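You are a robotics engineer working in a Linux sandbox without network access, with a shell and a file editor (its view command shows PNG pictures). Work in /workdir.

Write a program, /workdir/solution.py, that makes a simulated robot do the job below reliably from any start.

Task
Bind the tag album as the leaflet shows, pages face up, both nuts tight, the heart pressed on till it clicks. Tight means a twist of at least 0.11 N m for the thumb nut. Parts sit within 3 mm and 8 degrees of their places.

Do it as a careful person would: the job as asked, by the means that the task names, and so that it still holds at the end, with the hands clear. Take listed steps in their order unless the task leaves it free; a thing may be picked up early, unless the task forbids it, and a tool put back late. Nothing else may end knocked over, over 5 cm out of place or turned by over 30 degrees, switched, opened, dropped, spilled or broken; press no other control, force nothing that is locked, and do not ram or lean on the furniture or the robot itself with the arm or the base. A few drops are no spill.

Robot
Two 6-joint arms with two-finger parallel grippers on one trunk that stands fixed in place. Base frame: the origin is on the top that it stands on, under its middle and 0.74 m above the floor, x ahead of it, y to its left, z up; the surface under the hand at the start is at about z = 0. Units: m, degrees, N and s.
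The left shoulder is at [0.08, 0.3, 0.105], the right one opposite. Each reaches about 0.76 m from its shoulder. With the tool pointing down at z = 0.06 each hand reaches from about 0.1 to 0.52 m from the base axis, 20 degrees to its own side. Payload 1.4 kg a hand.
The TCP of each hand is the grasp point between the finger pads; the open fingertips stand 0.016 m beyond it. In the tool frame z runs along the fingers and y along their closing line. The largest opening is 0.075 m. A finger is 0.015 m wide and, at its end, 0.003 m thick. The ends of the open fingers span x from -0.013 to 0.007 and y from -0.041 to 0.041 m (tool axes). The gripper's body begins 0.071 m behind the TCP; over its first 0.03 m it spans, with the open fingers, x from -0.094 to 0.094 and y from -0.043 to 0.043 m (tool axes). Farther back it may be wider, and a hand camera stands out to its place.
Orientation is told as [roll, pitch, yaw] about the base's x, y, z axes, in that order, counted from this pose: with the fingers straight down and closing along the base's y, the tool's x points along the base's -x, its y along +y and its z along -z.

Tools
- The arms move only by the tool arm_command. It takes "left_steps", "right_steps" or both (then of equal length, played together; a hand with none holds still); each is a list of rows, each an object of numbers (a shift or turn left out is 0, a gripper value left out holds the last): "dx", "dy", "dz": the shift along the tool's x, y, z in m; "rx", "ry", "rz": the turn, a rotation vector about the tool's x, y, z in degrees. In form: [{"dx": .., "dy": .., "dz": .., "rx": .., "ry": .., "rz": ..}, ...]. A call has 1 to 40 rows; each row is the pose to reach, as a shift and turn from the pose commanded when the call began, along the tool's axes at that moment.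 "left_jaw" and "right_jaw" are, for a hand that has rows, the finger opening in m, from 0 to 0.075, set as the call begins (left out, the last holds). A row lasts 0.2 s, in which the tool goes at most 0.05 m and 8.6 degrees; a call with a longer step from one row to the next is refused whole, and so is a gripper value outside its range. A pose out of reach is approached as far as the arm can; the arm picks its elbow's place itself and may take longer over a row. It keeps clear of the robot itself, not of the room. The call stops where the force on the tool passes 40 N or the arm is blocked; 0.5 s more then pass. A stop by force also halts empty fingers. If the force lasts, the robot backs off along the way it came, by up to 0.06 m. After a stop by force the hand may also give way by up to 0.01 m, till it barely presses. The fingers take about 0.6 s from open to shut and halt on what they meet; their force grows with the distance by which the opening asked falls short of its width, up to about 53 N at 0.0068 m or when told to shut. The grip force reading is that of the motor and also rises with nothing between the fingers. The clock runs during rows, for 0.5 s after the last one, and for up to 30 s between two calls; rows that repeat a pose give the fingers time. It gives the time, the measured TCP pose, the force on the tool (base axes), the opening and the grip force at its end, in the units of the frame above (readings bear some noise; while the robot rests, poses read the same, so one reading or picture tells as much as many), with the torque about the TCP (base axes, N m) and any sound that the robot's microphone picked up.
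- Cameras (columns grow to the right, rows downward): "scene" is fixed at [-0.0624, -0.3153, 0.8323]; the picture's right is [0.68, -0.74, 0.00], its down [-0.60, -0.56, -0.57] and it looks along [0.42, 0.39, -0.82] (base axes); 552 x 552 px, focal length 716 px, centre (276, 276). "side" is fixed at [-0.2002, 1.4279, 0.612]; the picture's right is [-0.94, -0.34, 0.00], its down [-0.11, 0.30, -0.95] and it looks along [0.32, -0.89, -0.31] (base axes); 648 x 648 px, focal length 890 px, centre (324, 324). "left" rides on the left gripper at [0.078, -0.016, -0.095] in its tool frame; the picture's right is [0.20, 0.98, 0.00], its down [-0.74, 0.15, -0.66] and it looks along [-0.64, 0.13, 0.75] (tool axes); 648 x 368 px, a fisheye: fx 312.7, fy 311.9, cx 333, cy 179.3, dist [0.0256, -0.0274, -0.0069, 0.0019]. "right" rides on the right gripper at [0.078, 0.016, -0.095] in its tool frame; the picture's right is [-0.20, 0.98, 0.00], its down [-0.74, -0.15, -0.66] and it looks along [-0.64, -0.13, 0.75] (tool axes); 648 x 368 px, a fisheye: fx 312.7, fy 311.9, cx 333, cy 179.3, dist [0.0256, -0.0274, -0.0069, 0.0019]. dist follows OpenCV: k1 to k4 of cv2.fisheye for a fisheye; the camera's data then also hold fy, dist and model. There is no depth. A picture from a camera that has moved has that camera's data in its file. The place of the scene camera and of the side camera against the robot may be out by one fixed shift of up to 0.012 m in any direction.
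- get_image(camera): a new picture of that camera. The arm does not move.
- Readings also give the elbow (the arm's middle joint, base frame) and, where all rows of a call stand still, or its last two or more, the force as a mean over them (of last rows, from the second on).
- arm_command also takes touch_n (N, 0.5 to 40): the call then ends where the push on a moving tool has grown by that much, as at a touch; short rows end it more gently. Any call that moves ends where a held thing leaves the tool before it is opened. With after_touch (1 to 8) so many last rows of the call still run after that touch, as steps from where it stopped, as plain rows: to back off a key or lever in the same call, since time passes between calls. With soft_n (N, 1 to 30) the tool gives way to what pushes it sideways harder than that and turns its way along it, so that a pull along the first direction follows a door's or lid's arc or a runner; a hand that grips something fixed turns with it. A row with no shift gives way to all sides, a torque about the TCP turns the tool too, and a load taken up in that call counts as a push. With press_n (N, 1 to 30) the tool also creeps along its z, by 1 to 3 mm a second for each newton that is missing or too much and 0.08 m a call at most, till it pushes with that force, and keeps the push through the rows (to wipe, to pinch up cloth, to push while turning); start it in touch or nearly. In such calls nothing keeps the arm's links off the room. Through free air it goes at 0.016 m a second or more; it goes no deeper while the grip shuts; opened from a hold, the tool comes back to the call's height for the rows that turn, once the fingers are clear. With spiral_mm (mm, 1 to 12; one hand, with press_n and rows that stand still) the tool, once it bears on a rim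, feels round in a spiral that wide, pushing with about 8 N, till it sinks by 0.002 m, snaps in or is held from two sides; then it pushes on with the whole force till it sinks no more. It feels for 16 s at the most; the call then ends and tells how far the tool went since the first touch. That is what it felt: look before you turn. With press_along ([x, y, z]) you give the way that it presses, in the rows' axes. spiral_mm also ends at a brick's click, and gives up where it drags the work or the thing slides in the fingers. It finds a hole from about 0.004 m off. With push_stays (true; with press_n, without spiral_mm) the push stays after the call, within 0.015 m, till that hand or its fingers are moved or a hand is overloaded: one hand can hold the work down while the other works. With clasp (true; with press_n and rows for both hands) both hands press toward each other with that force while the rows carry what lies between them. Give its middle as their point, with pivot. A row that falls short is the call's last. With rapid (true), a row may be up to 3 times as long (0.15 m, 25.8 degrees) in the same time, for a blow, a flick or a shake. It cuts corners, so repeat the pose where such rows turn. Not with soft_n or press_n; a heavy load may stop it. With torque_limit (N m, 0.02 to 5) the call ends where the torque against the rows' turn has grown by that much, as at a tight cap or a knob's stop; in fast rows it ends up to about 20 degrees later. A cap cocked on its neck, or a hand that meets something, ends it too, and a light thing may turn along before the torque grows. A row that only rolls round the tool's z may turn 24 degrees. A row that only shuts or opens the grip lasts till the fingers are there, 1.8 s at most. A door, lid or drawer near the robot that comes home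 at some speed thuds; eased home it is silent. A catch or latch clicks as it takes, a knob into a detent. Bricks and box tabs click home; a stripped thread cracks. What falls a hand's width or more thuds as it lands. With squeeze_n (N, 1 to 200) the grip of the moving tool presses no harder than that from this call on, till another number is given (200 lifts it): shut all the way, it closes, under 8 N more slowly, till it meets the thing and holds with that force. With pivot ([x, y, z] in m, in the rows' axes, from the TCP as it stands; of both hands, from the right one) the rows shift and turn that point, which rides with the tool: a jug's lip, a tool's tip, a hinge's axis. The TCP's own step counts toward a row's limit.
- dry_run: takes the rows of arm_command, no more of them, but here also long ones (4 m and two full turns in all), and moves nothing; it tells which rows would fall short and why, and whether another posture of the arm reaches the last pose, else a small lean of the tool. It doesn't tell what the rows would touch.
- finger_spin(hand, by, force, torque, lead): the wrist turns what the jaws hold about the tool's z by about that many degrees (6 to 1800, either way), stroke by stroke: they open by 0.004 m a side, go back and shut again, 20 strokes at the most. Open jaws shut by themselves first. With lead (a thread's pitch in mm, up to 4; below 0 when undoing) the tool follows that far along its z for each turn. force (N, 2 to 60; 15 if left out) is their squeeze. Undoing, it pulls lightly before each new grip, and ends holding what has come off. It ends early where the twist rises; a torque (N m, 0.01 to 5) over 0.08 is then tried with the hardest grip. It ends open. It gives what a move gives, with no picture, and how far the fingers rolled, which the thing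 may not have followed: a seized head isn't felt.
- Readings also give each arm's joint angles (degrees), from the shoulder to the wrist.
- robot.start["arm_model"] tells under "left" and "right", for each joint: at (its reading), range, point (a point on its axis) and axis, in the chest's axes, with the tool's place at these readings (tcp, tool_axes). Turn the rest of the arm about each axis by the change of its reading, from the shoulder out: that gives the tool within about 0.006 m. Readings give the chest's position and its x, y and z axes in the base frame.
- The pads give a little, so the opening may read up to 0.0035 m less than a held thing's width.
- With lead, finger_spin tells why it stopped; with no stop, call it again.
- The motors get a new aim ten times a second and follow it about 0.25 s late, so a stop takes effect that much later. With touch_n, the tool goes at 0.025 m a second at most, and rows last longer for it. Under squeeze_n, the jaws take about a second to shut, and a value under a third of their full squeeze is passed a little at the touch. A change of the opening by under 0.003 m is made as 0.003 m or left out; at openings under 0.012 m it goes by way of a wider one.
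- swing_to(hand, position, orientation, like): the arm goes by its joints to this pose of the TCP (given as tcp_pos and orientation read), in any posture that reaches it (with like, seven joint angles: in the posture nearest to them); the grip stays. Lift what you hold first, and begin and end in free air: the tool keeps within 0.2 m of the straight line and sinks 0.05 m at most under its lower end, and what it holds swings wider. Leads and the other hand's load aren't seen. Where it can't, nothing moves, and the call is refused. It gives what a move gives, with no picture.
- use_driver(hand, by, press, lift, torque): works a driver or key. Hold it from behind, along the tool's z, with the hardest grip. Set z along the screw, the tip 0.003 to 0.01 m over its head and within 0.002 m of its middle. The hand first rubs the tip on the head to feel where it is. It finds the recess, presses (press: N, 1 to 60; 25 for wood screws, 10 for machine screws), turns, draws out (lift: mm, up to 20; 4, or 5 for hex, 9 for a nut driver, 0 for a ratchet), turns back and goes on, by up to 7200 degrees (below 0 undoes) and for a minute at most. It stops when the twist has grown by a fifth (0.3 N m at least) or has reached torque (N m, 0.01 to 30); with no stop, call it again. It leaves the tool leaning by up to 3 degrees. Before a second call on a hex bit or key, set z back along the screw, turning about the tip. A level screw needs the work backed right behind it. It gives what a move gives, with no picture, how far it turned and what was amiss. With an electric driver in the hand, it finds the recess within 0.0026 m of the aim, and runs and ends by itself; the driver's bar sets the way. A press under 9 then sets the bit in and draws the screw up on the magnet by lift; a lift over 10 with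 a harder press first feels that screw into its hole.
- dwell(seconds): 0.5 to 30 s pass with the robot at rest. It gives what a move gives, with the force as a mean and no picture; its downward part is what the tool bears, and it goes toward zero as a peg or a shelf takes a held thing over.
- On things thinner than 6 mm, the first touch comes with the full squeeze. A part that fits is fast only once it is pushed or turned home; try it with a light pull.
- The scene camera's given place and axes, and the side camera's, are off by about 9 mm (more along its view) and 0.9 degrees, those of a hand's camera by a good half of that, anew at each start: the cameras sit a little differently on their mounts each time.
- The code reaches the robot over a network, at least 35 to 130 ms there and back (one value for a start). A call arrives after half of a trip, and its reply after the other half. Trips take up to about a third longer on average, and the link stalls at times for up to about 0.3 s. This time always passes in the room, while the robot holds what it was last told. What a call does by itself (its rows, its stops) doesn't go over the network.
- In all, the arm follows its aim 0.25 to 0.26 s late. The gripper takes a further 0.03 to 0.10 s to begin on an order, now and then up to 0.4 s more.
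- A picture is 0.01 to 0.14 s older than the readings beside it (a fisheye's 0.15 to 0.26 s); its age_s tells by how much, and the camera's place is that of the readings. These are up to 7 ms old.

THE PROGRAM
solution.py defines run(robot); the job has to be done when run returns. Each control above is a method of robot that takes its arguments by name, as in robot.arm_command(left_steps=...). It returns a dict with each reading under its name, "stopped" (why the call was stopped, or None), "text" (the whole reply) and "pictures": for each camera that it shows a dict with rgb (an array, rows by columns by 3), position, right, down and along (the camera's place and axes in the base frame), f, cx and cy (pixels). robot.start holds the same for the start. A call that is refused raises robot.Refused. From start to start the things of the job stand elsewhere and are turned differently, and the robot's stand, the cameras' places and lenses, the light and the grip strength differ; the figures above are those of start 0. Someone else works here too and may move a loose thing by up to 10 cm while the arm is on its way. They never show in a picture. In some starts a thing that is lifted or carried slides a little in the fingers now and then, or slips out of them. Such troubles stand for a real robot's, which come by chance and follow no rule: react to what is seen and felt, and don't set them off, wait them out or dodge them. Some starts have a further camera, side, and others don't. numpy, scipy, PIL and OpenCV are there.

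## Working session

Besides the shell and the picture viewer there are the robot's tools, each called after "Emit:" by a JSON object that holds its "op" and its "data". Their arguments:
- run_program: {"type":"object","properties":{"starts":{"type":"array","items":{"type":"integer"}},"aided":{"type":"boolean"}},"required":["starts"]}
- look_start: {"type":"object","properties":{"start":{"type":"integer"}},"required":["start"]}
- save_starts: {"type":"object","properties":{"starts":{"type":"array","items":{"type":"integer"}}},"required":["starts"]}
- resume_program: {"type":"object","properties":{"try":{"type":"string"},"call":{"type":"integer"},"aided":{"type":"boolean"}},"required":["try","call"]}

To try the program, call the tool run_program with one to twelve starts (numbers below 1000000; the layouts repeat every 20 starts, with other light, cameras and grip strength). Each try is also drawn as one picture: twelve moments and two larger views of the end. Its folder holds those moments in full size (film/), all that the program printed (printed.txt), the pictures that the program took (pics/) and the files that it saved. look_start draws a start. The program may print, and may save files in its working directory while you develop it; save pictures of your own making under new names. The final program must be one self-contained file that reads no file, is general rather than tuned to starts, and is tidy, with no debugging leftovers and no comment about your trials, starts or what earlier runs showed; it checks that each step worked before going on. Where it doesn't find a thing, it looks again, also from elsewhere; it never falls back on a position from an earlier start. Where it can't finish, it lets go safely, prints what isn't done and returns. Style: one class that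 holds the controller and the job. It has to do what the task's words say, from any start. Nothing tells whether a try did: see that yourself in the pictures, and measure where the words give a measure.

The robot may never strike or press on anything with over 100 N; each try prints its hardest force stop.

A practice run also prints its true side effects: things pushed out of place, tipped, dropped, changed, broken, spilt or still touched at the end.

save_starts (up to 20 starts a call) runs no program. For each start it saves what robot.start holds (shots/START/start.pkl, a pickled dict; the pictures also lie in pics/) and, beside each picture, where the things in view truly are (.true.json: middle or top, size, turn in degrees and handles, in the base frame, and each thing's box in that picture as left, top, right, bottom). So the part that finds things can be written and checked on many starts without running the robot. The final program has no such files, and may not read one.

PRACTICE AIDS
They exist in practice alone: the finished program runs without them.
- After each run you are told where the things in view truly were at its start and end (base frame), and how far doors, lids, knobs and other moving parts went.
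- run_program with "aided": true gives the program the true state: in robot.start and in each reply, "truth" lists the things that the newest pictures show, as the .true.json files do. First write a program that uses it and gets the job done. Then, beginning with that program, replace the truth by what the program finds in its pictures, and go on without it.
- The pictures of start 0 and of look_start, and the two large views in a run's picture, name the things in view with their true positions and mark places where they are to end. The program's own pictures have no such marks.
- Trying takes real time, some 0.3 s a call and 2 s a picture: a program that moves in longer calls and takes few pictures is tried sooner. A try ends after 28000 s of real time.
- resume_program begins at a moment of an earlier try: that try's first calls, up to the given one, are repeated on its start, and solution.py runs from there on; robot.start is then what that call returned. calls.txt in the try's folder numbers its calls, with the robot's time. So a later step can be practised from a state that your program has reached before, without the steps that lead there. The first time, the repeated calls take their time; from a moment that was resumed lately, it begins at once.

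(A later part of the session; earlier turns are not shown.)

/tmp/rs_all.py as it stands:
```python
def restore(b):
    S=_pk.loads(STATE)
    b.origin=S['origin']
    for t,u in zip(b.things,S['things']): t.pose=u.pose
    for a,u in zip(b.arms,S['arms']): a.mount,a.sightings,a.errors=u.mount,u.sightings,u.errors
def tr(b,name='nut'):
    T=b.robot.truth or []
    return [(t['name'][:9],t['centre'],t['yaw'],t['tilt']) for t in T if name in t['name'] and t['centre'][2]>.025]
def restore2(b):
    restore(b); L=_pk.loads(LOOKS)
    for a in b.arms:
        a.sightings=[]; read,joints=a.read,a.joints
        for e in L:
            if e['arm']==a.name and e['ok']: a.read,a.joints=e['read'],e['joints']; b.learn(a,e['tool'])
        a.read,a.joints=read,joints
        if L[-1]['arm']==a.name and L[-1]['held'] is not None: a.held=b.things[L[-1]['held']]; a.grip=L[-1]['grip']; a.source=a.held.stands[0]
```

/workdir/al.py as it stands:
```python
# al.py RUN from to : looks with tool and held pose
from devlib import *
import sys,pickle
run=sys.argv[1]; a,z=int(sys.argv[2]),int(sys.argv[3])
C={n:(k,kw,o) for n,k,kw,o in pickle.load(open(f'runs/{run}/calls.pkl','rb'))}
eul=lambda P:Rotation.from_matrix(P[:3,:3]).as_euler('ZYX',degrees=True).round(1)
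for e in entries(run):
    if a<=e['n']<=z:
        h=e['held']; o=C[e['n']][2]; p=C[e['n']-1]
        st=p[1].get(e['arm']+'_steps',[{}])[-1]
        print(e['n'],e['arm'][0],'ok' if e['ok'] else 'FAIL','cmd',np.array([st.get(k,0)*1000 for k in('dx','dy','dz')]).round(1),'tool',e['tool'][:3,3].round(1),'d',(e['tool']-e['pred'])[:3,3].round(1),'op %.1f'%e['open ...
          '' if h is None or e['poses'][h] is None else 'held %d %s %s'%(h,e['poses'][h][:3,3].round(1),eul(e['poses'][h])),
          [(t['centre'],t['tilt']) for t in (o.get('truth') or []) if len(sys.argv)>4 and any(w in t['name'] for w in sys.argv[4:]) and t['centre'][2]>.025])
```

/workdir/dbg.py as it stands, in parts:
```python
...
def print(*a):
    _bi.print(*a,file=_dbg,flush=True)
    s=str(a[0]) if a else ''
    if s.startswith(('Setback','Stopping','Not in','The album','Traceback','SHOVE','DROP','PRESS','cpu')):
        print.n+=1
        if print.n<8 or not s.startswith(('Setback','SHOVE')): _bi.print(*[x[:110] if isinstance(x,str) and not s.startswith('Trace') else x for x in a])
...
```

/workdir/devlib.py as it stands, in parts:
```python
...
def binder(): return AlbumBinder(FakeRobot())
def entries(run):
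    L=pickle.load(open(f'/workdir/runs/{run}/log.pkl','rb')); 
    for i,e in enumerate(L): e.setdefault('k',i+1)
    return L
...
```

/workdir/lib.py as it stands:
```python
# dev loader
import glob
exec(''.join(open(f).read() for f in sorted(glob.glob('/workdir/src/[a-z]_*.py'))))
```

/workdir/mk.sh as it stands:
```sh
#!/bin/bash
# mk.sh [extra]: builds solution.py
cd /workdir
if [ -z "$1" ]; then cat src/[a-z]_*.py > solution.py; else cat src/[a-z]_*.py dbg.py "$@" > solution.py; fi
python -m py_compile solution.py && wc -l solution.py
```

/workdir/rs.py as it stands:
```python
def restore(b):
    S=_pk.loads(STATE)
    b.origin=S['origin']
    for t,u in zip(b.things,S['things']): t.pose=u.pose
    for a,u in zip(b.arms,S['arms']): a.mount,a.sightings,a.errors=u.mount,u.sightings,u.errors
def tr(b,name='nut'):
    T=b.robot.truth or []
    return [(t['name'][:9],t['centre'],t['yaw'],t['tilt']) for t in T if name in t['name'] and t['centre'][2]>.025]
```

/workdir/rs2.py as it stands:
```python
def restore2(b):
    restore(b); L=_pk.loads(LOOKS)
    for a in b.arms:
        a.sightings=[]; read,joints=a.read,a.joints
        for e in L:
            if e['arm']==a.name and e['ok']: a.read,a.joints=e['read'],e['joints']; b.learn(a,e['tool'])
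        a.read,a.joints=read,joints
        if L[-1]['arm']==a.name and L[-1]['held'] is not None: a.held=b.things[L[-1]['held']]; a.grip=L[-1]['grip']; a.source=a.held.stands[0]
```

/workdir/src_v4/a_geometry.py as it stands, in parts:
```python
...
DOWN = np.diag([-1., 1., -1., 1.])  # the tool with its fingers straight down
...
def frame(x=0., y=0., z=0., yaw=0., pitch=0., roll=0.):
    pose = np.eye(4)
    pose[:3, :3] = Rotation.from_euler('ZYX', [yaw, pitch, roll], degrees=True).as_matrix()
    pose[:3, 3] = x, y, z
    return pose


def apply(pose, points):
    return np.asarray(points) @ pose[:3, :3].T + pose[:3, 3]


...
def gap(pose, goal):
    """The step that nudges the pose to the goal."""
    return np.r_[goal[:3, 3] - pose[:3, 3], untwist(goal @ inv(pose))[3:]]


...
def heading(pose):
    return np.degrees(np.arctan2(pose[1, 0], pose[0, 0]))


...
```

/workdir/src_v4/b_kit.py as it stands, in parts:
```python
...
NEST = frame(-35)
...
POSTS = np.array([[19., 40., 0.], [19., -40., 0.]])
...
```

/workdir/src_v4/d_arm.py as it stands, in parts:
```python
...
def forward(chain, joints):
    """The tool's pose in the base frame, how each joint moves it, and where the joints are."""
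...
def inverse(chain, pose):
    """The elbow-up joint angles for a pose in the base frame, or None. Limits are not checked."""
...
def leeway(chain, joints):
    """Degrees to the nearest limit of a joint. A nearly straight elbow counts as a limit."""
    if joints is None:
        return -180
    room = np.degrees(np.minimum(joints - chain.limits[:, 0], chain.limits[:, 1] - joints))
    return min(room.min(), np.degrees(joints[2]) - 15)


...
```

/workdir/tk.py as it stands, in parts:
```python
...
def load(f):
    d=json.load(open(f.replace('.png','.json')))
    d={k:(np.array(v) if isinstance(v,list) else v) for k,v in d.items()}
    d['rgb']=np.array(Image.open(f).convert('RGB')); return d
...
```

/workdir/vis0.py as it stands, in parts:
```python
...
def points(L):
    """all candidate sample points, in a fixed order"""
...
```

```bash
cd /workdir; python al.py 041_start33 243 345 | cut -c1-150; python al.py 041_start33 690 790 | cut -c1-150
```

```text
245 r ok cmd [ 176.5 -109.9   -7.1] tool [  94.6 -177.5   49. ] d [-0.9 -0.  -0. ] op 71.6  []
247 r ok cmd [ 5.9 -1.1 24.4] tool [  94.6 -177.1   24.8] d [0.3 0.4 0. ] op 71.6  []
249 r ok cmd [ 0.9 -0.1  0.3] tool [  96.  -179.    23.8] d [ 0.5 -0.8 -0. ] op 71.6  []
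252 r ok cmd [ -4.5   0.3 -20.5] tool [  95.6 -179.6   41. ] d [-0.  -0.5 -0.1] op 55.1 held 12 [  95.3 -196.2   26.2] [-0.6 -0.5 -0.1] []
254 r ok cmd [-191.6  130.9   20.7] tool [-36.1  14.9  66.8] d [-1.9 -1.5 -0.2] op 55.1 held 12 [-36.1  -1.5  51.8] [ 0.1 -0.7  0.4] []
256 r ok cmd [ 0.9 -1.8 12.1] tool [-35.3  15.8  54.6] d [-0.  -0.2 -0.3] op 55.1 held 12 [-35.5  -0.8  39.8] [-0.1 -0.2 -0.2] []
258 r ok cmd [-0.5 -0.2 -0.1] tool [-35.5  16.6  53.6] d [-0.3 -0.2 -0.1] op 55.1 held 12 [-35.7   0.1  38.6] [0.  0.1 0.1] []
260 r ok cmd [-0.2 -0.5 -0.5] tool [-34.2  16.8  55.8] d [ 1.  -0.8  0.5] op 55.1 held 12 [-34.4   0.3  40.8] [-0.  -0.3  0.1] []
262 r ok cmd [-0.1  0.7  0.9] tool [-35.3  17.5  55. ] d [-0.7  0.5 -0.3] op 55.1 held 12 [-35.6   1.   40.1] [-0.1  0.2  0. ] []
264 r ok cmd [ 0.7 -0.6 -0.1] tool [-34.4  15.8  54. ] d [-0.   0.  -0.1] op 55.1 held 12 [-34.6  -0.7  39.1] [ 0.1 -0.1 -0.2] []
266 r ok cmd [-0.4  0.2 -0.3] tool [-35.5  15.8  54.4] d [ 0.1  0.1 -0.1] op 55.1 held 12 [-35.7  -0.8  39.6] [ 0.1  0.2 -0.2] []
268 r ok cmd [-0.4 -0.3 -0. ] tool [-35.   17.6  55. ] d [-0.5  0.3  0.2] op 55.1 held 12 [-35.2   1.1  40.1] [0.  0.  0.1] []
270 r ok cmd [ 0.7 -0.4  0.1] tool [-34.5  16.3  54.5] d [ 0.1 -0.3 -0.1] op 55.1 held 12 [-34.7  -0.2  39.5] [-0.1 -0.1  0. ] []
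272 r ok cmd [ 1.2 -0.2  6.9] tool [-33.8  17.2  52.4] d [-0.1  0.1  0.5] op 55.1 held 12 [-33.8   0.8  37.4] [ 0.  -0.6  0.3] []
275 r ok cmd [1.5 0.7 3.5] tool [-34.4  16.6  55.3] d [ 0.3 -0.2 -0.5] op 55.1 held 12 [-34.6   0.2  40.3] [0.1 0.  0.1] []
277 r ok cmd [ 1.5 -0.   7.2] tool [-34.2  17.5  52.5] d [-0.2  0.2  0.1] op 55.1 held 12 [-34.2   1.1  37.5] [ 0.  -0.6  0.3] []
280 r ok cmd [1.5 0.6 3.7] tool [-35.4  16.3  54.2] d [ 0.3 -0.1  0. ] op 55.1 held 12 [-35.7  -0.2  39.4] [-0.   0.3 -0.1] []
282 r ok cmd [-0.2 -0.1 -0.1] tool [-34.1  16.   54.4] d [ 0.3 -0.3 -0. ] op 55.1 held 12 [-34.3  -0.5  39.6] [-0.  -0.  -0.2] []
284 r ok cmd [-0.3  0.5  0. ] tool [-34.1  16.9  53.2] d [-0.1  0.2 -0.2] op 55.1 held 12 [-34.3   0.4  38.4] [-0.  -0.1 -0. ] []
286 r ok cmd [ 0.2  0.3 -0.8] tool [-35.3  15.7  55.4] d [ 0.2 -0.3  0. ] op 55.1 held 12 [-35.5  -0.8  40.5] [0.1 0.2 0.1] []
288 r ok cmd [-0.5 -0.2  0.5] tool [-34.9  17.2  52.7] d [-0.2  0.1 -0.2] op 55.1 held 12 [-35.1   0.8  37.8] [ 0.  -0.1  0.1] []
290 r ok cmd [ 0.2 -0.1 -1.1] tool [-34.7  16.5  53.9] d [ 0.1  0.1 -0. ] op 55.1 held 12 [-34.9   0.   39. ] [-0.1  0.1 -0. ] []
292 r ok cmd [ 1.5 -0.3  6.6] tool [-34.3  16.9  52.5] d [-0.6  0.1  0.3] op 55.1 held 12 [-34.4   0.5  37.5] [ 0.1 -0.4  0.3] []
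295 r ok cmd [1. 0. 4.] tool [-34.3  16.7  55.5] d [0.  0.1 0. ] op 55.1 held 12 [-34.6   0.3  40.6] [ 0.1  0.1 -0. ] []
297 r ok cmd [ 1.8 -0.1  7.5] tool [-34.   17.5  52.4] d [-0.2  0.1  0.2] op 55.1 held 12 [-34.1   1.2  37.5] [ 0.  -0.4  0.2] []
303 r ok cmd [ -8.5   1.8 -34.7] tool [  95.3 -178.5   59.6] d [-0.1 -0.1  0.3] op 68.3  []
308 r ok cmd [ 9.  -0.8 41.1] tool [  94.5 -177.6   49.8] d [-0.4 -0.2  0.1] op 72.3  []
310 r ok cmd [ 5.5 -0.5 24.7] tool [  94.7 -177.6   23.5] d [ 0.4  0.1 -0.3] op 72.3  []
313 r ok cmd [ -4.2   0.7 -19.8] tool [  93.8 -177.4   41.5] d [-0.3  0.4 -0.4] op 55.1 held 12 [  93.8 -194.2   27.4] [-0.  -0.6 -0.1] []
315 r ok cmd [-190.6  127.5   22.4] tool [-35.5  16.4  65.8] d [-0.5 -0.5 -0. ] op 55.1 held 12 [-35.6  -0.3  51.6] [ 0.1 -0.1  0.2] []
317 r ok cmd [ 1.9 -1.  10.7] tool [-35.7  16.7  53.7] d [-0.7 -0.1 -0.3] op 55.1 held 12 [-35.8  -0.1  39.5] [ 0.1 -0.2  0.1] []
319 r ok cmd [-0.2 -0.8 -0.3] tool [-34.7  16.9  53.6] d [ 0.2 -0.1  0.1] op 55.1 held 12 [-34.9   0.1  39.4] [ 0.1 -0.   0. ] []
321 r ok cmd [ 1.5 -0.1  6.9] tool [-34.8  16.7  51.7] d [-0.2 -0.1 -0. ] op 55.1 held 12 [-34.8   0.1  37.4] [ 0.1 -0.6  0.3] []
324 r ok cmd [1.  0.  3.8] tool [-34.2  16.6  54.6] d [ 0.3  0.1 -0.1] op 55.1 held 12 [-34.4  -0.1  40.5] [ 0.  -0.1  0. ] []
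326 r ok cmd [0.1 0.4 0.4] tool [-34.8  16.7  52.9] d [ 0.2 -0.2  0.1] op 55.1 held 12 [-35.   -0.   38.8] [-0.   0.1 -0.1] []
328 r ok cmd [ 1.3 -0.2  6.6] tool [-34.9  16.8  51.7] d [-0.   0.   0.2] op 55.1 held 12 [-34.9   0.2  37.4] [ 0.1 -0.6  0.3] []
331 r ok cmd [-0.3 -0.3  1.1] tool [-34.3  16.7  56. ] d [-0.   0.3 -0.2] op 55.1 held 12 [-34.6   0.1  41.8] [-0.1  0.2  0.1] []
333 r ok cmd [0.4 0.3 1. ] tool [-34.4  16.8  54.8] d [ 0.2 -0.1  0. ] op 55.1 held 12 [-34.5   0.2  40.6] [0.1 0.2 0.1] []
335 r ok cmd [1.7 0.  7.6] tool [-34.6  16.7  51.6] d [-0.2 -0.5  0.1] op 55.1 held 12 [-34.6   0.1  37.4] [ 0.  -0.6  0.2] []
338 r ok cmd [0.5 0.  3.2] tool [-34.8  17.2  54.7] d [ 0.3  0.1 -0.1] op 55.1 held 12 [-34.9   0.7  40.5] [ 0.1 -0.1  0.3] []
340 r ok cmd [0.4 0.2 0.3] tool [-34.8  16.6  54.6] d [-0.2  0.2 -0. ] op 55.1 held 12 [-34.9  -0.1  40.4] [-0.1 -0.2 -0.1] []
342 r ok cmd [ 1.7 -0.4  7.3] tool [-34.3  17.1  51.7] d [ 0.3 -0.2  0.1] op 55.1 held 12 [-34.3   0.6  37.5] [ 0.1 -0.4  0.2] []
693 r ok cmd [11.2 -1.  40.9] tool [  96.1 -179.2   49.1] d [-0.4 -0.9  0.3] op 72.3  []
695 r ok cmd [ 4.4 -0.2 24.6] tool [  96.1 -177.8   26.1] d [ 0.   0.4 -0. ] op 72.3  []
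697 r ok cmd [0.3 0.2 1.1] tool [  95.9 -176.8   23.8] d [-0.1 -0.2 -0. ] op 72.3  []
700 r ok cmd [ -4.9   0.3 -21.1] tool [  95.  -177.4   45.2] d [ 0.2  0.3 -0.1] op 55.1 held 12 [  94.9 -195.2   29.5] [-0.  -0.6 -0. ] []
702 r ok cmd [-191.5  128.2   23.4] tool [-34.2  17.8  65.2] d [ 0.3 -0.  -0.2] op 55.1 held 12 [-34.3   0.1  49.3] [ 0.  -0.3 -0. ] []
704 r ok cmd [2.1 0.1 9.5] tool [-35.2  16.6  53.3] d [ 0.1 -0.5 -0. ] op 55.1 held 12 [-35.5  -1.3  37.6] [-0.   0.2 -0.3] []
706 r ok cmd [-1.  -0.1 -0.9] tool [-35.5  17.9  54.5] d [-0.6  0.3  0.1] op 55.1 held 12 [-35.6   0.2  38.7] [ 0.2 -0.  -0. ] []
708 r ok cmd [ 0.2 -0.6 -0.5] tool [-35.3  17.8  54.1] d [ 0.1 -0.1 -0. ] op 55.1 held 12 [-35.6   0.1  38.3] [-0.1  0.1  0.1] []
710 r ok cmd [-0.2 -0.2 -0.7] tool [-34.5  17.4  55.3] d [ 0.  -0.1 -0.1] op 55.1 held 12 [-34.7  -0.3  39.5] [-0.   0.1 -0.1] []
712 r ok cmd [ 1.3 -0.1  6.9] tool [-34.4  17.9  53.3] d [-0.5  0.1  0.4] op 55.1 held 12 [-34.5   0.3  37.5] [-0.  -0.4  0.3] []
715 r ok cmd [1.4 0.4 4.3] tool [-34.3  18.1  56.6] d [ 0.3  0.2 -0.1] op 55.1 held 12 [-34.6   0.3  40.8] [-0.1 -0.1  0.1] []
717 r ok cmd [1.9 0.1 7.5] tool [-34.2  17.5  53.4] d [-0.1  0.   0.1] op 55.1 held 12 [-34.4  -0.1  37.6] [-0.  -0.3  0.1] []
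720 r ok cmd [0.7 0.6 4.4] tool [-34.8  17.8  56.2] d [ 0.3 -0.3 -0.3] op 55.1 held 12 [-35.    0.1  40.5] [-0.  -0.  -0.1] []
722 r ok cmd [ 1.5 -0.1  7.3] tool [-35.6  16.5  50.6] d [-0.5 -0.3 -0.2] op 55.1 held 12 [-35.8  -1.3  34.8] [ 0.  -0.1  0.1] []
724 r ok cmd [ 1.3 -0.7  7.7] tool [-35.6  17.   45.5] d [-0.1  0.1  0.5] op 55.1 held 12 [-35.8  -0.8  29.7] [-0.1  0.1  0.3] []
726 r ok cmd [-1.6  0.8 -7.2] tool [-35.6  16.8  45.7] d [-0.4  0.1 -0.2] op 55.1 held 12 [-35.7  -1.2  30.1] [ 0.  -0.1 -0.2] []
728 r ok cmd [ 1.7 -0.6  7.6] tool [-35.6  17.1  45.5] d [ 0.5 -0.   0.3] op 55.1 held 12 [-35.7  -0.7  29.7] [-0.2 -0.2  0.2] []
730 r ok cmd [-2.5  0.6 -7.3] tool [-34.8  17.8  46.4] d [ 1.   0.6 -0.3] op 55.1 held 12 [-35.   -0.2  30.8] [-0.1  0.2 -0.4] []
732 r ok cmd [2.2 0.8 7.6] tool [-35.5  17.4  45.3] d [-0.7 -0.5  0.1] op 55.1 held 12 [-35.5  -0.4  29.5] [-0.1 -0.5  0.3] []
734 r ok cmd [-0.2 -0.5 -8.1] tool [-36.   16.4  46.1] d [-0.3 -0.  -0.4] op 55.1 held 12 [-36.1  -1.5  30.4] [0.2 0.1 0.1] []
736 r ok cmd [ 1.5 -0.5  7.5] tool [-35.9  16.8  45.3] d [-0.5  0.3  0.5] op 55.1 held 12 [-35.9  -1.   29.5] [ 0.1 -0.4  0.3] []
738 r ok cmd [-0.5 -0.5 -7.6] tool [-34.8  16.3  48.4] d [ 0.5  0.8 -0.1] op 55.1 held 12 [-35.   -1.6  32.7] [0.  0.2 0. ] []
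740 r ok cmd [2.5 0.2 7.5] tool [-35.5  15.9  45.3] d [-0.7 -0.6  0. ] op 55.1 held 12 [-35.5  -1.8  29.5] [-0.  -0.6  0.2] []
742 r ok cmd [-5.8 -0.6 -7. ] tool [-35.2  17.4  48.2] d [ 0.6  0.1 -0.3] op 55.1 held 12 [-35.5  -0.5  32.7] [-0.3  0.6 -0.3] []
744 r ok cmd [1.7 0.5 7.6] tool [-35.2  17.4  45.6] d [ 0.4 -0.2  0.3] op 55.1 held 12 [-35.3  -0.5  30. ] [-0.1 -0.3 -0.2] []
746 r ok cmd [-0.1 -0.  -7.9] tool [-35.6  17.3  45.8] d [-1.4  0.5 -0.3] op 55.1 held 12 [-35.8  -0.6  30.2] [-0.  -0.2 -0.3] []
748 r ok cmd [ 2.1 -1.7  7.3] tool [-35.4  17.   45.5] d [ 0.1 -0.1  0.3] op 55.1 held 12 [-35.6  -0.7  29.9] [-0.1  0.3  0.2] []
750 r ok cmd [-1.6  2.2 -7.3] tool [-34.9  17.4  46.5] d [ 1.5  0.3 -0.3] op 55.1 held 12 [-35.1  -0.5  31. ] [-0.1  0.4 -0.2] []
752 r ok cmd [1.9 1.3 7.6] tool [-35.7  17.   45.1] d [-0.5 -0.9  0.3] op 55.1 held 12 [-35.7  -0.8  29.5] [-0.1 -0.7  0.4] []
754 r ok cmd [-3.6 -0.6 -7.1] tool [-35.1  17.5  47.1] d [ 0.9  0.2 -0.1] op 55.1 held 12 [-35.2  -0.5  31.6] [ 0.1  0.1 -0.4] []
756 r ok cmd [2.  0.7 7.7] tool [-35.7  16.8  45.3] d [-0.7 -0.5  0.2] op 55.1 held 12 [-35.7  -1.1  29.7] [ 0.  -0.6  0.1] []
758 r ok cmd [-0.4 -0.5 -7.9] tool [-36.   17.2  48.6] d [ 0.1  1.  -0.2] op 55.1 held 12 [-36.2  -0.6  33. ] [ 0.1  0.1 -0. ] []
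760 r ok cmd [ 2.9 -0.1  7.4] tool [-36.8  16.8  45.1] d [-0.8 -0.5 -0.1] op 55.1 held 12 [-36.8  -0.7  29.4] [ 0.  -0.7  0.3] []
762 r ok cmd [-4.  -2.  -7.6] tool [-35.   17.4  47.7] d [ 0.5  0.4 -0.1] op 55.1 held 12 [-35.4  -0.6  32.3] [-0.3  0.4 -0.3] []
764 r ok cmd [1.8 0.2 7.8] tool [-35.5  17.   45.3] d [-0.1 -0.8  0.2] op 55.1 held 12 [-35.7  -0.8  29.7] [-0.1 -0.1  0.3] []
766 r ok cmd [-0.7  0.1 -7.9] tool [-34.8  17.4  47. ] d [-0.   0.9 -0. ] op 55.1 held 12 [-35.   -0.7  31.6] [-0.   0.2 -0.1] []
768 r ok cmd [ 2.6 -0.2  7.6] tool [-35.8  16.9  45.2] d [-0.8 -0.3  0.1] op 55.1 held 12 [-35.8  -0.9  29.6] [ 0.1 -0.5  0.2] []
770 r ok cmd [-2.8 -0.1 -7.6] tool [-34.8  17.4  47. ] d [ 0.7  0.4 -0.2] op 55.1 held 12 [-35.1  -0.5  31.6] [-0.   0.5 -0.1] []
772 r ok cmd [2.1 0.5 7.7] tool [-35.2  17.3  45.3] d [ 0.4 -0.4  0.2] op 55.1 held 12 [-35.3  -0.6  29.8] [-0.1 -0.2  0.2] []
775 r ok cmd [ -9.8   1.1 -38.9] tool [-33.1  18.4  80.7] d [1.1 0.1 0.2] op 68.3  []
780 l ok cmd [  80.8 -316.8   66.5] tool [-36.3  -0.8  68.7] d [-0.6 -0.6  0.5] op 72.3  []
782 l ok cmd [ 0.5 -1.7 25.3] tool [-36.1   0.8  44. ] d [-0.5  0.1 -0.4] op 72.3  []
784 l ok cmd [-0.  0.  0.] tool [-36.2   0.9  43.9] d [ 0.2  0.3 -0.1] op 55.4 held 12 [-34.9   0.6  28.5] [ 0.2 -4.5 -0.1] []
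786 l ok cmd [-0.6  0.1  4. ] tool [-34.7  -0.1  42.8] d [0.3 0.  0.3] op 55.4 held 12 [-34.5  -0.4  27.3] [-0.3 -0.2 -0. ] []
789 l ok cmd [  0.7   0.6 -37.6] tool [-34.7   0.1  77.6] d [ 0.8 -0.  -0.1] op 68.3  []
```

```bash
cd /workdir; for r in runs/03[5-9]_* runs/04*; do echo "$r: $(grep -B3 '  dips' $r/debug.txt | grep -E 'dips|TAKE' | awk '/TAKE/{t=$3" "$4" "$5} /dips/{printf "%s:%s; ",t,$2}') $(grep -c 'not go into' $r/debug.txt) $(grep -c 'catches' $r/debug.txt)"; done; ls runs/041_start33; cat st.sh st2.sh
```

```text
runs/035_start3:   
runs/036_start15:   
runs/036_start2:   
runs/036_start3:   
runs/036_start7:   
runs/037_start0:   
runs/037_start9:   
runs/038_start10:   
runs/038_start11:   
runs/039_start10:   
runs/039_start11:   
runs/039_start12:   
runs/040_start20:   
runs/040_start23:   
runs/040_start25:   
runs/040_start26:   
runs/040_start28:   
runs/040_start29:   
runs/041_start25: blue page left:3; spine strip left:2; spine strip left:2; front cover left:2;  0 0
runs/041_start26: spine strip right:2; green page left:2; blue page right:2; spine strip right:10; front cover right:4;  0 0
runs/041_start30: spine strip right:8; spine strip right:2; front cover right:4;  0 0
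runs/041_start31: spine strip left:3; green page left:2; spine strip left:4; spine strip left:6;  0 0
runs/041_start32: spine strip left:3; green page left:8; spine strip left:8; spine strip left:2; front cover left:2;  0 0
runs/041_start33: spine strip left:3; spine strip left:8; spine strip right:2; spine strip right:4;  8 1
runs/041_start34: spine strip left:6; spine strip left:3; spine strip left:2; spine strip left:3;  0 0
runs/041_start36: spine strip left:3; spine strip left:4; spine strip left:3; spine strip right:2;  0 0
calls.pkl
calls.txt
debug.txt
film
film.png
log.pkl
pics
printed.txt
solution.py
state.pkl
#!/bin/bash
# st.sh RUN ex.py : debug build with the state of an earlier run inlined
cd /workdir; python -c "import sys;print('STATE=%r'%open('runs/$1/state.pkl','rb').read())" > /tmp/state_inline.py; ./mk.sh /tmp/state_inline.py rs.py $2
#!/bin/bash
# st2.sh RUN CALL ex.py : debug build with the state at a look of an earlier run inlined
cd /workdir; python - $1 $2 > /tmp/state_inline.py <<'P'
import sys,pickle
run,n=sys.argv[1],int(sys.argv[2])
S=pickle.load(open(f'runs/{run}/state.pkl','rb')); L=[e for e in pickle.load(open(f'runs/{run}/log.pkl','rb')) if e['n']<=n]
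e=L[-1]
for t,p in zip(S['things'],e['poses']): t.pose=p
print('STATE=%r'%pickle.dumps(S)); print('LOOKS=%r'%pickle.dumps([{k:x[k] for k in('arm','tool','read','joints','held','grip','ok')} for x in L]))
P
cat rs.py rs2.py > /tmp/rs_all.py; ./mk.sh /tmp/state_inline.py /tmp/rs_all.py $3grep: runs/035_start3/debug.txt: No such file or directory
grep: runs/035_start3/debug.txt: No such file or directory
grep: runs/035_start3/debug.txt: No such file or directory
grep: runs/036_start15/debug.txt: No such file or directory
grep: runs/036_start15/debug.txt: No such file or directory
grep: runs/036_start15/debug.txt: No such file or directory
grep: runs/036_start2/debug.txt: No such file or directory
grep: runs/036_start2/debug.txt: No such file or directory
grep: runs/036_start2/debug.txt: No such file or directory
grep: runs/036_start3/debug.txt: No such file or directory
grep: runs/036_start3/debug.txt: No such file or directory
grep: runs/036_start3/debug.txt: No such file or directory
grep: runs/036_start7/debug.txt: No such file or directory
grep: runs/036_start7/debug.txt: No such file or directory
grep: runs/036_start7/debug.txt: No such file or directory
grep: runs/037_start0/debug.txt: No such file or directory
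grep: runs/037_start0/debug.txt: No such file or directory
grep: runs/037_start0/debug.txt: No such file or directory
grep: runs/037_start9/debug.txt: No such file or directory
grep: runs/037_start9/debug.txt: No such file or directory
grep: runs/037_start9/debug.txt: No such file or directory
grep: runs/038_start10/debug.txt: No such file or directory
grep: runs/038_start10/debug.txt: No such file or directory
grep: runs/038_start10/debug.txt: No such file or directory
grep: runs/038_start11/debug.txt: No such file or directory
grep: runs/038_start11/debug.txt: No such file or directory
grep: runs/038_start11/debug.txt: No such file or directory
grep: runs/039_start10/debug.txt: No such file or directory
grep: runs/039_start10/debug.txt: No such file or directory
grep: runs/039_start10/debug.txt: No such file or directory
grep: runs/039_start11/debug.txt: No such file or directory
grep: runs/039_start11/debug.txt: No such file or directory
grep: runs/039_start11/debug.txt: No such file or directory
grep: runs/039_start12/debug.txt: No such file or directory
grep: runs/039_start12/debug.txt: No such file or directory
grep: runs/039_start12/debug.txt: No such file or directory
grep: runs/040_start20/debug.txt: No such file or directory
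grep: runs/040_start20/debug.txt: No such file or directory
grep: runs/040_start20/debug.txt: No such file or directory
grep: runs/040_start23/debug.txt: No such file or directory
grep: runs/040_start23/debug.txt: No such file or directory
grep: runs/040_start23/debug.txt: No such file or directory
grep: runs/040_start25/debug.txt: No such file or directory
grep: runs/040_start25/debug.txt: No such file or directory
grep: runs/040_start25/debug.txt: No such file or directory
grep: runs/040_start26/debug.txt: No such file or directory
grep: runs/040_start26/debug.txt: No such file or directory
grep: runs/040_start26/debug.txt: No such file or directory
grep: runs/040_start28/debug.txt: No such file or directory
grep: runs/040_start28/debug.txt: No such file or directory
grep: runs/040_start28/debug.txt: No such file or directory
grep: runs/040_start29/debug.txt: No such file or directory
grep: runs/040_start29/debug.txt: No such file or directory
grep: runs/040_start29/debug.txt: No such file or directory
```

```bash
cd /workdir; cat > w2.py <<'E'
from devlib import *
import sys
for run in sorted(glob.glob('runs/041_*'))+sorted(glob.glob('runs/040_*')):
    run=run[5:]; L=entries(run); C={n:(k,kw,o) for n,k,kw,o in pickle.load(open(f'runs/{run}/calls.pkl','rb'))}
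    seq={}
    for e in L:
        h=e['held']
        if h is None or not 5<=h<=12 or e['poses'][h] is None: continue
        P=e['poses'][h]; m=apply(P,POSTS*([0,1,0] if h<9 else 1)); m=m[np.argsort(-m[:,1])]; d=m-apply(NEST,POSTS)
        if abs(d[:,:2]).max()>3: continue
        st=C[e['n']-1][1].get(e['arm']+'_steps',[{}])[-1].get('dz',0)*1000
        if st>2 and m[:,2].max()<31: seq.setdefault(h,[]).append((e['arm'][0],d[0,0],d[1,0],d[:,1].mean(),m[0,2],m[1,2]))
    for h,s in seq.items():
        c=[x for x in s if max(x[4:])>28.8]
        if len(c)>=4:
            ok=[x for x in s if max(x[4:])<=28.8]
            print(run,h,s[0][0],' '.join('(%.1f %.1f|%.1f|%.0f %.0f)'%x[1:] for x in c[:8]),'OK',' '.join('(%.1f %.1f|%.1f)'%x[1:4] for x in ok[:2]))
E
python w2.py
```

```text
041_start26 8 r (0.7 0.5|0.3|30 27) (0.5 0.3|0.7|30 31) (0.2 0.1|0.6|30 31) (0.5 0.4|0.2|29 31) (1.0 0.7|-0.7|30 30) (1.0 0.8|0.4|30 30) (1.0 0.8|-0.2|30 30) (0.6 0.3|0.6|30 31) OK (-0.3 0.1|-0.1)
041_start30 7 r (0.2 0.4|0.2|31 30) (0.0 -0.1|0.1|31 31) (0.2 0.1|0.2|31 31) (0.7 0.8|-0.9|31 30) (0.3 0.5|0.3|31 31) (0.6 0.4|-0.5|31 31) OK (-0.5 -0.3|0.2)
041_start31 7 l (0.4 0.8|-0.3|31 30) (0.4 0.4|-0.6|31 30) (0.4 0.4|0.6|31 30) (0.4 0.3|-0.7|30 29) (0.3 0.4|-1.0|30 30) OK (0.2 -0.1|0.4)
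041_start32 9 l (0.5 0.3|-0.7|30 26) (0.2 0.2|-0.0|30 26) (0.4 0.4|0.9|30 26) (0.3 0.2|-1.4|30 30) (0.2 0.1|-1.6|30 30) (0.3 0.4|0.9|30 27) (0.5 0.7|0.3|30 30) OK (-0.8 -0.7|0.6) (-0.2 -0.3|0.6)
041_start32 6 l (0.4 0.4|-0.4|30 30) (-0.1 0.1|-0.4|31 30) (0.4 0.3|-0.2|28 30) (0.0 0.4|-0.4|31 30) (-0.7 -0.6|-0.3|31 30) (0.5 0.5|1.0|30 30) (0.4 0.5|0.6|29 30) OK (-0.5 -0.2|-0.1) (-0.1 -0.2|-0.0)
041_start33 6 l (0.8 0.6|-0.9|30 30) (0.8 0.8|-0.9|29 30) (0.9 0.9|0.0|30 30) (0.7 0.9|-0.8|30 30) (-0.2 -0.5|-1.1|29 30) (0.4 0.8|0.9|30 30) (0.7 0.9|0.0|29 30) OK (-0.1 -0.0|-0.3) (-0.2 -0.3|0.2)
041_start33 12 r (-0.7 -0.9|-0.8|30 29) (-0.6 -0.9|-0.8|30 30) (-0.4 -0.6|-0.4|30 30) (-1.0 -0.8|-1.0|30 29) (-0.5 -0.5|-1.8|30 30) (-0.2 -0.4|-0.6|30 30) (-0.6 -0.7|-0.7|30 30) (-0.6 -0.8|-0.9|30 29) OK (0.7 0.3|-0.5)
041_start34 5 l (0.5 0.7|-0.5|31 31) (0.3 -0.2|-0.6|31 31) (0.3 0.7|0.1|28 30) (0.4 0.8|-0.1|30 30) (0.5 0.3|-0.5|30 30) OK (0.6 0.6|0.6) (0.0 0.1|-0.1)
040_start20 7 r (-0.3 -0.4|-0.0|30 30) (-0.2 -0.2|-0.0|30 30) (-0.1 -0.1|-0.0|30 30) (-0.8 -0.5|-0.1|30 30) (-0.6 -0.4|-0.3|30 31) (-0.5 -0.5|-0.1|30 30) (-0.4 -0.3|-0.2|30 31) OK (-0.6 -0.5|-0.3)
040_start23 6 l (-0.0 0.2|-0.3|31 30) (-0.3 -0.6|-0.4|30 30) (0.2 0.1|-0.6|30 30) (-0.3 -0.1|-0.5|30 30) (-0.5 -0.5|-0.4|30 30) OK (-0.2 -0.1|1.0) (0.2 0.4|0.3)
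040_start25 9 l (0.5 0.7|-0.8|31 30) (-0.6 -0.8|-0.8|30 30) (0.2 0.4|0.5|30 30) (0.1 0.2|-1.3|30 30) (-0.1 0.1|-1.4|30 30) OK (0.5 0.4|0.8) (0.4 0.5|-0.0)
040_start25 10 l (-0.0 -0.2|-0.5|30 30) (-0.2 -0.1|-0.6|30 30) (0.3 0.3|0.5|30 26) (-0.2 -0.0|-1.5|30 30) (0.0 -0.0|-1.5|30 30) (0.4 0.6|0.9|30 30) (0.4 0.5|-0.2|30 30) OK (-0.3 -0.3|0.5) (0.3 -0.1|0.6)
040_start26 6 r (-0.1 -0.0|0.1|30 31) (0.1 -0.0|0.3|30 31) (0.1 -0.0|-1.2|30 30) (-0.1 0.1|-1.3|30 30) (0.2 -0.1|0.2|30 31) (-0.1 -0.1|-1.0|28 30) (-0.1 -0.1|0.3|30 31) (-0.4 -0.4|0.3|30 31) OK (-0.5 -0.6|-0.8) (-0.8 -0.8|-0.4)
040_start26 10 r (0.4 0.4|-0.2|30 30) (0.3 0.1|0.4|30 30) (-0.1 -0.4|0.4|30 30) (-0.2 -0.1|0.4|30 30) OK (0.0 0.1|-1.3) (0.6 0.1|0.4)
```

```bash
cd /workdir; cp -r src src_v5; cat > w3.py <<'E'
from devlib import *
import time
b=binder(); arm=b.arms[1]; ch=arm.chain
def inv2(chain, pose):
    joints = chain.at.copy()
    outward = pose[:3, 3] - chain.points[0]
    joints[0] = np.arctan2(outward[1], outward[0]) * chain.axes[0, 2]
    joints[5] += heading(pose @ inv(forward(chain, joints)[0])) * np.pi / 180 * np.sign(chain.axes[5, 2])
    for _ in range(25):
        reached, jacobian, _ = forward(chain, joints)
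        miss = gap(reached, pose)
        if norm(miss[:3]) < .05 and norm(miss[3:]) < 1e-3:
            return (joints + np.pi) % (2 * np.pi) - np.pi
        change = np.linalg.lstsq(jacobian, miss, rcond=None)[0]
        joints += change / max(1, abs(change).max() / .4)
        if joints[2]<np.radians(14): return None
r=np.random.default_rng(0); n=[0,0,0,0]; t=[0,0]
for i in range(1500):
    a=r.uniform(-10,80); R=r.uniform(150,600)
    pose=frame(80+R*np.cos(np.radians(a)),-300+R*np.sin(np.radians(a)),r.uniform(20,130),r.uniform(-180,180),r.choice([0,12,24,39]))@DOWN
    t0=time.time(); A=inverse(ch,pose); t1=time.time(); B=inv2(ch,pose); t[0]+=t1-t0; t[1]+=time.time()-t1
    k=(leeway(ch,A)>0)+2*(leeway(ch,B)>0); n[k]+=1
    if k==1: print(np.degrees(A).round())
print(n,t)
E
python w3.py; cat lib.py | head -5
```

```text
[875, 0, 0, 625] [3.8290252685546875, 1.7858502864837646]
# dev loader
import glob
exec(''.join(open(f).read() for f in sorted(glob.glob('/workdir/src/[a-z]_*.py'))))
```

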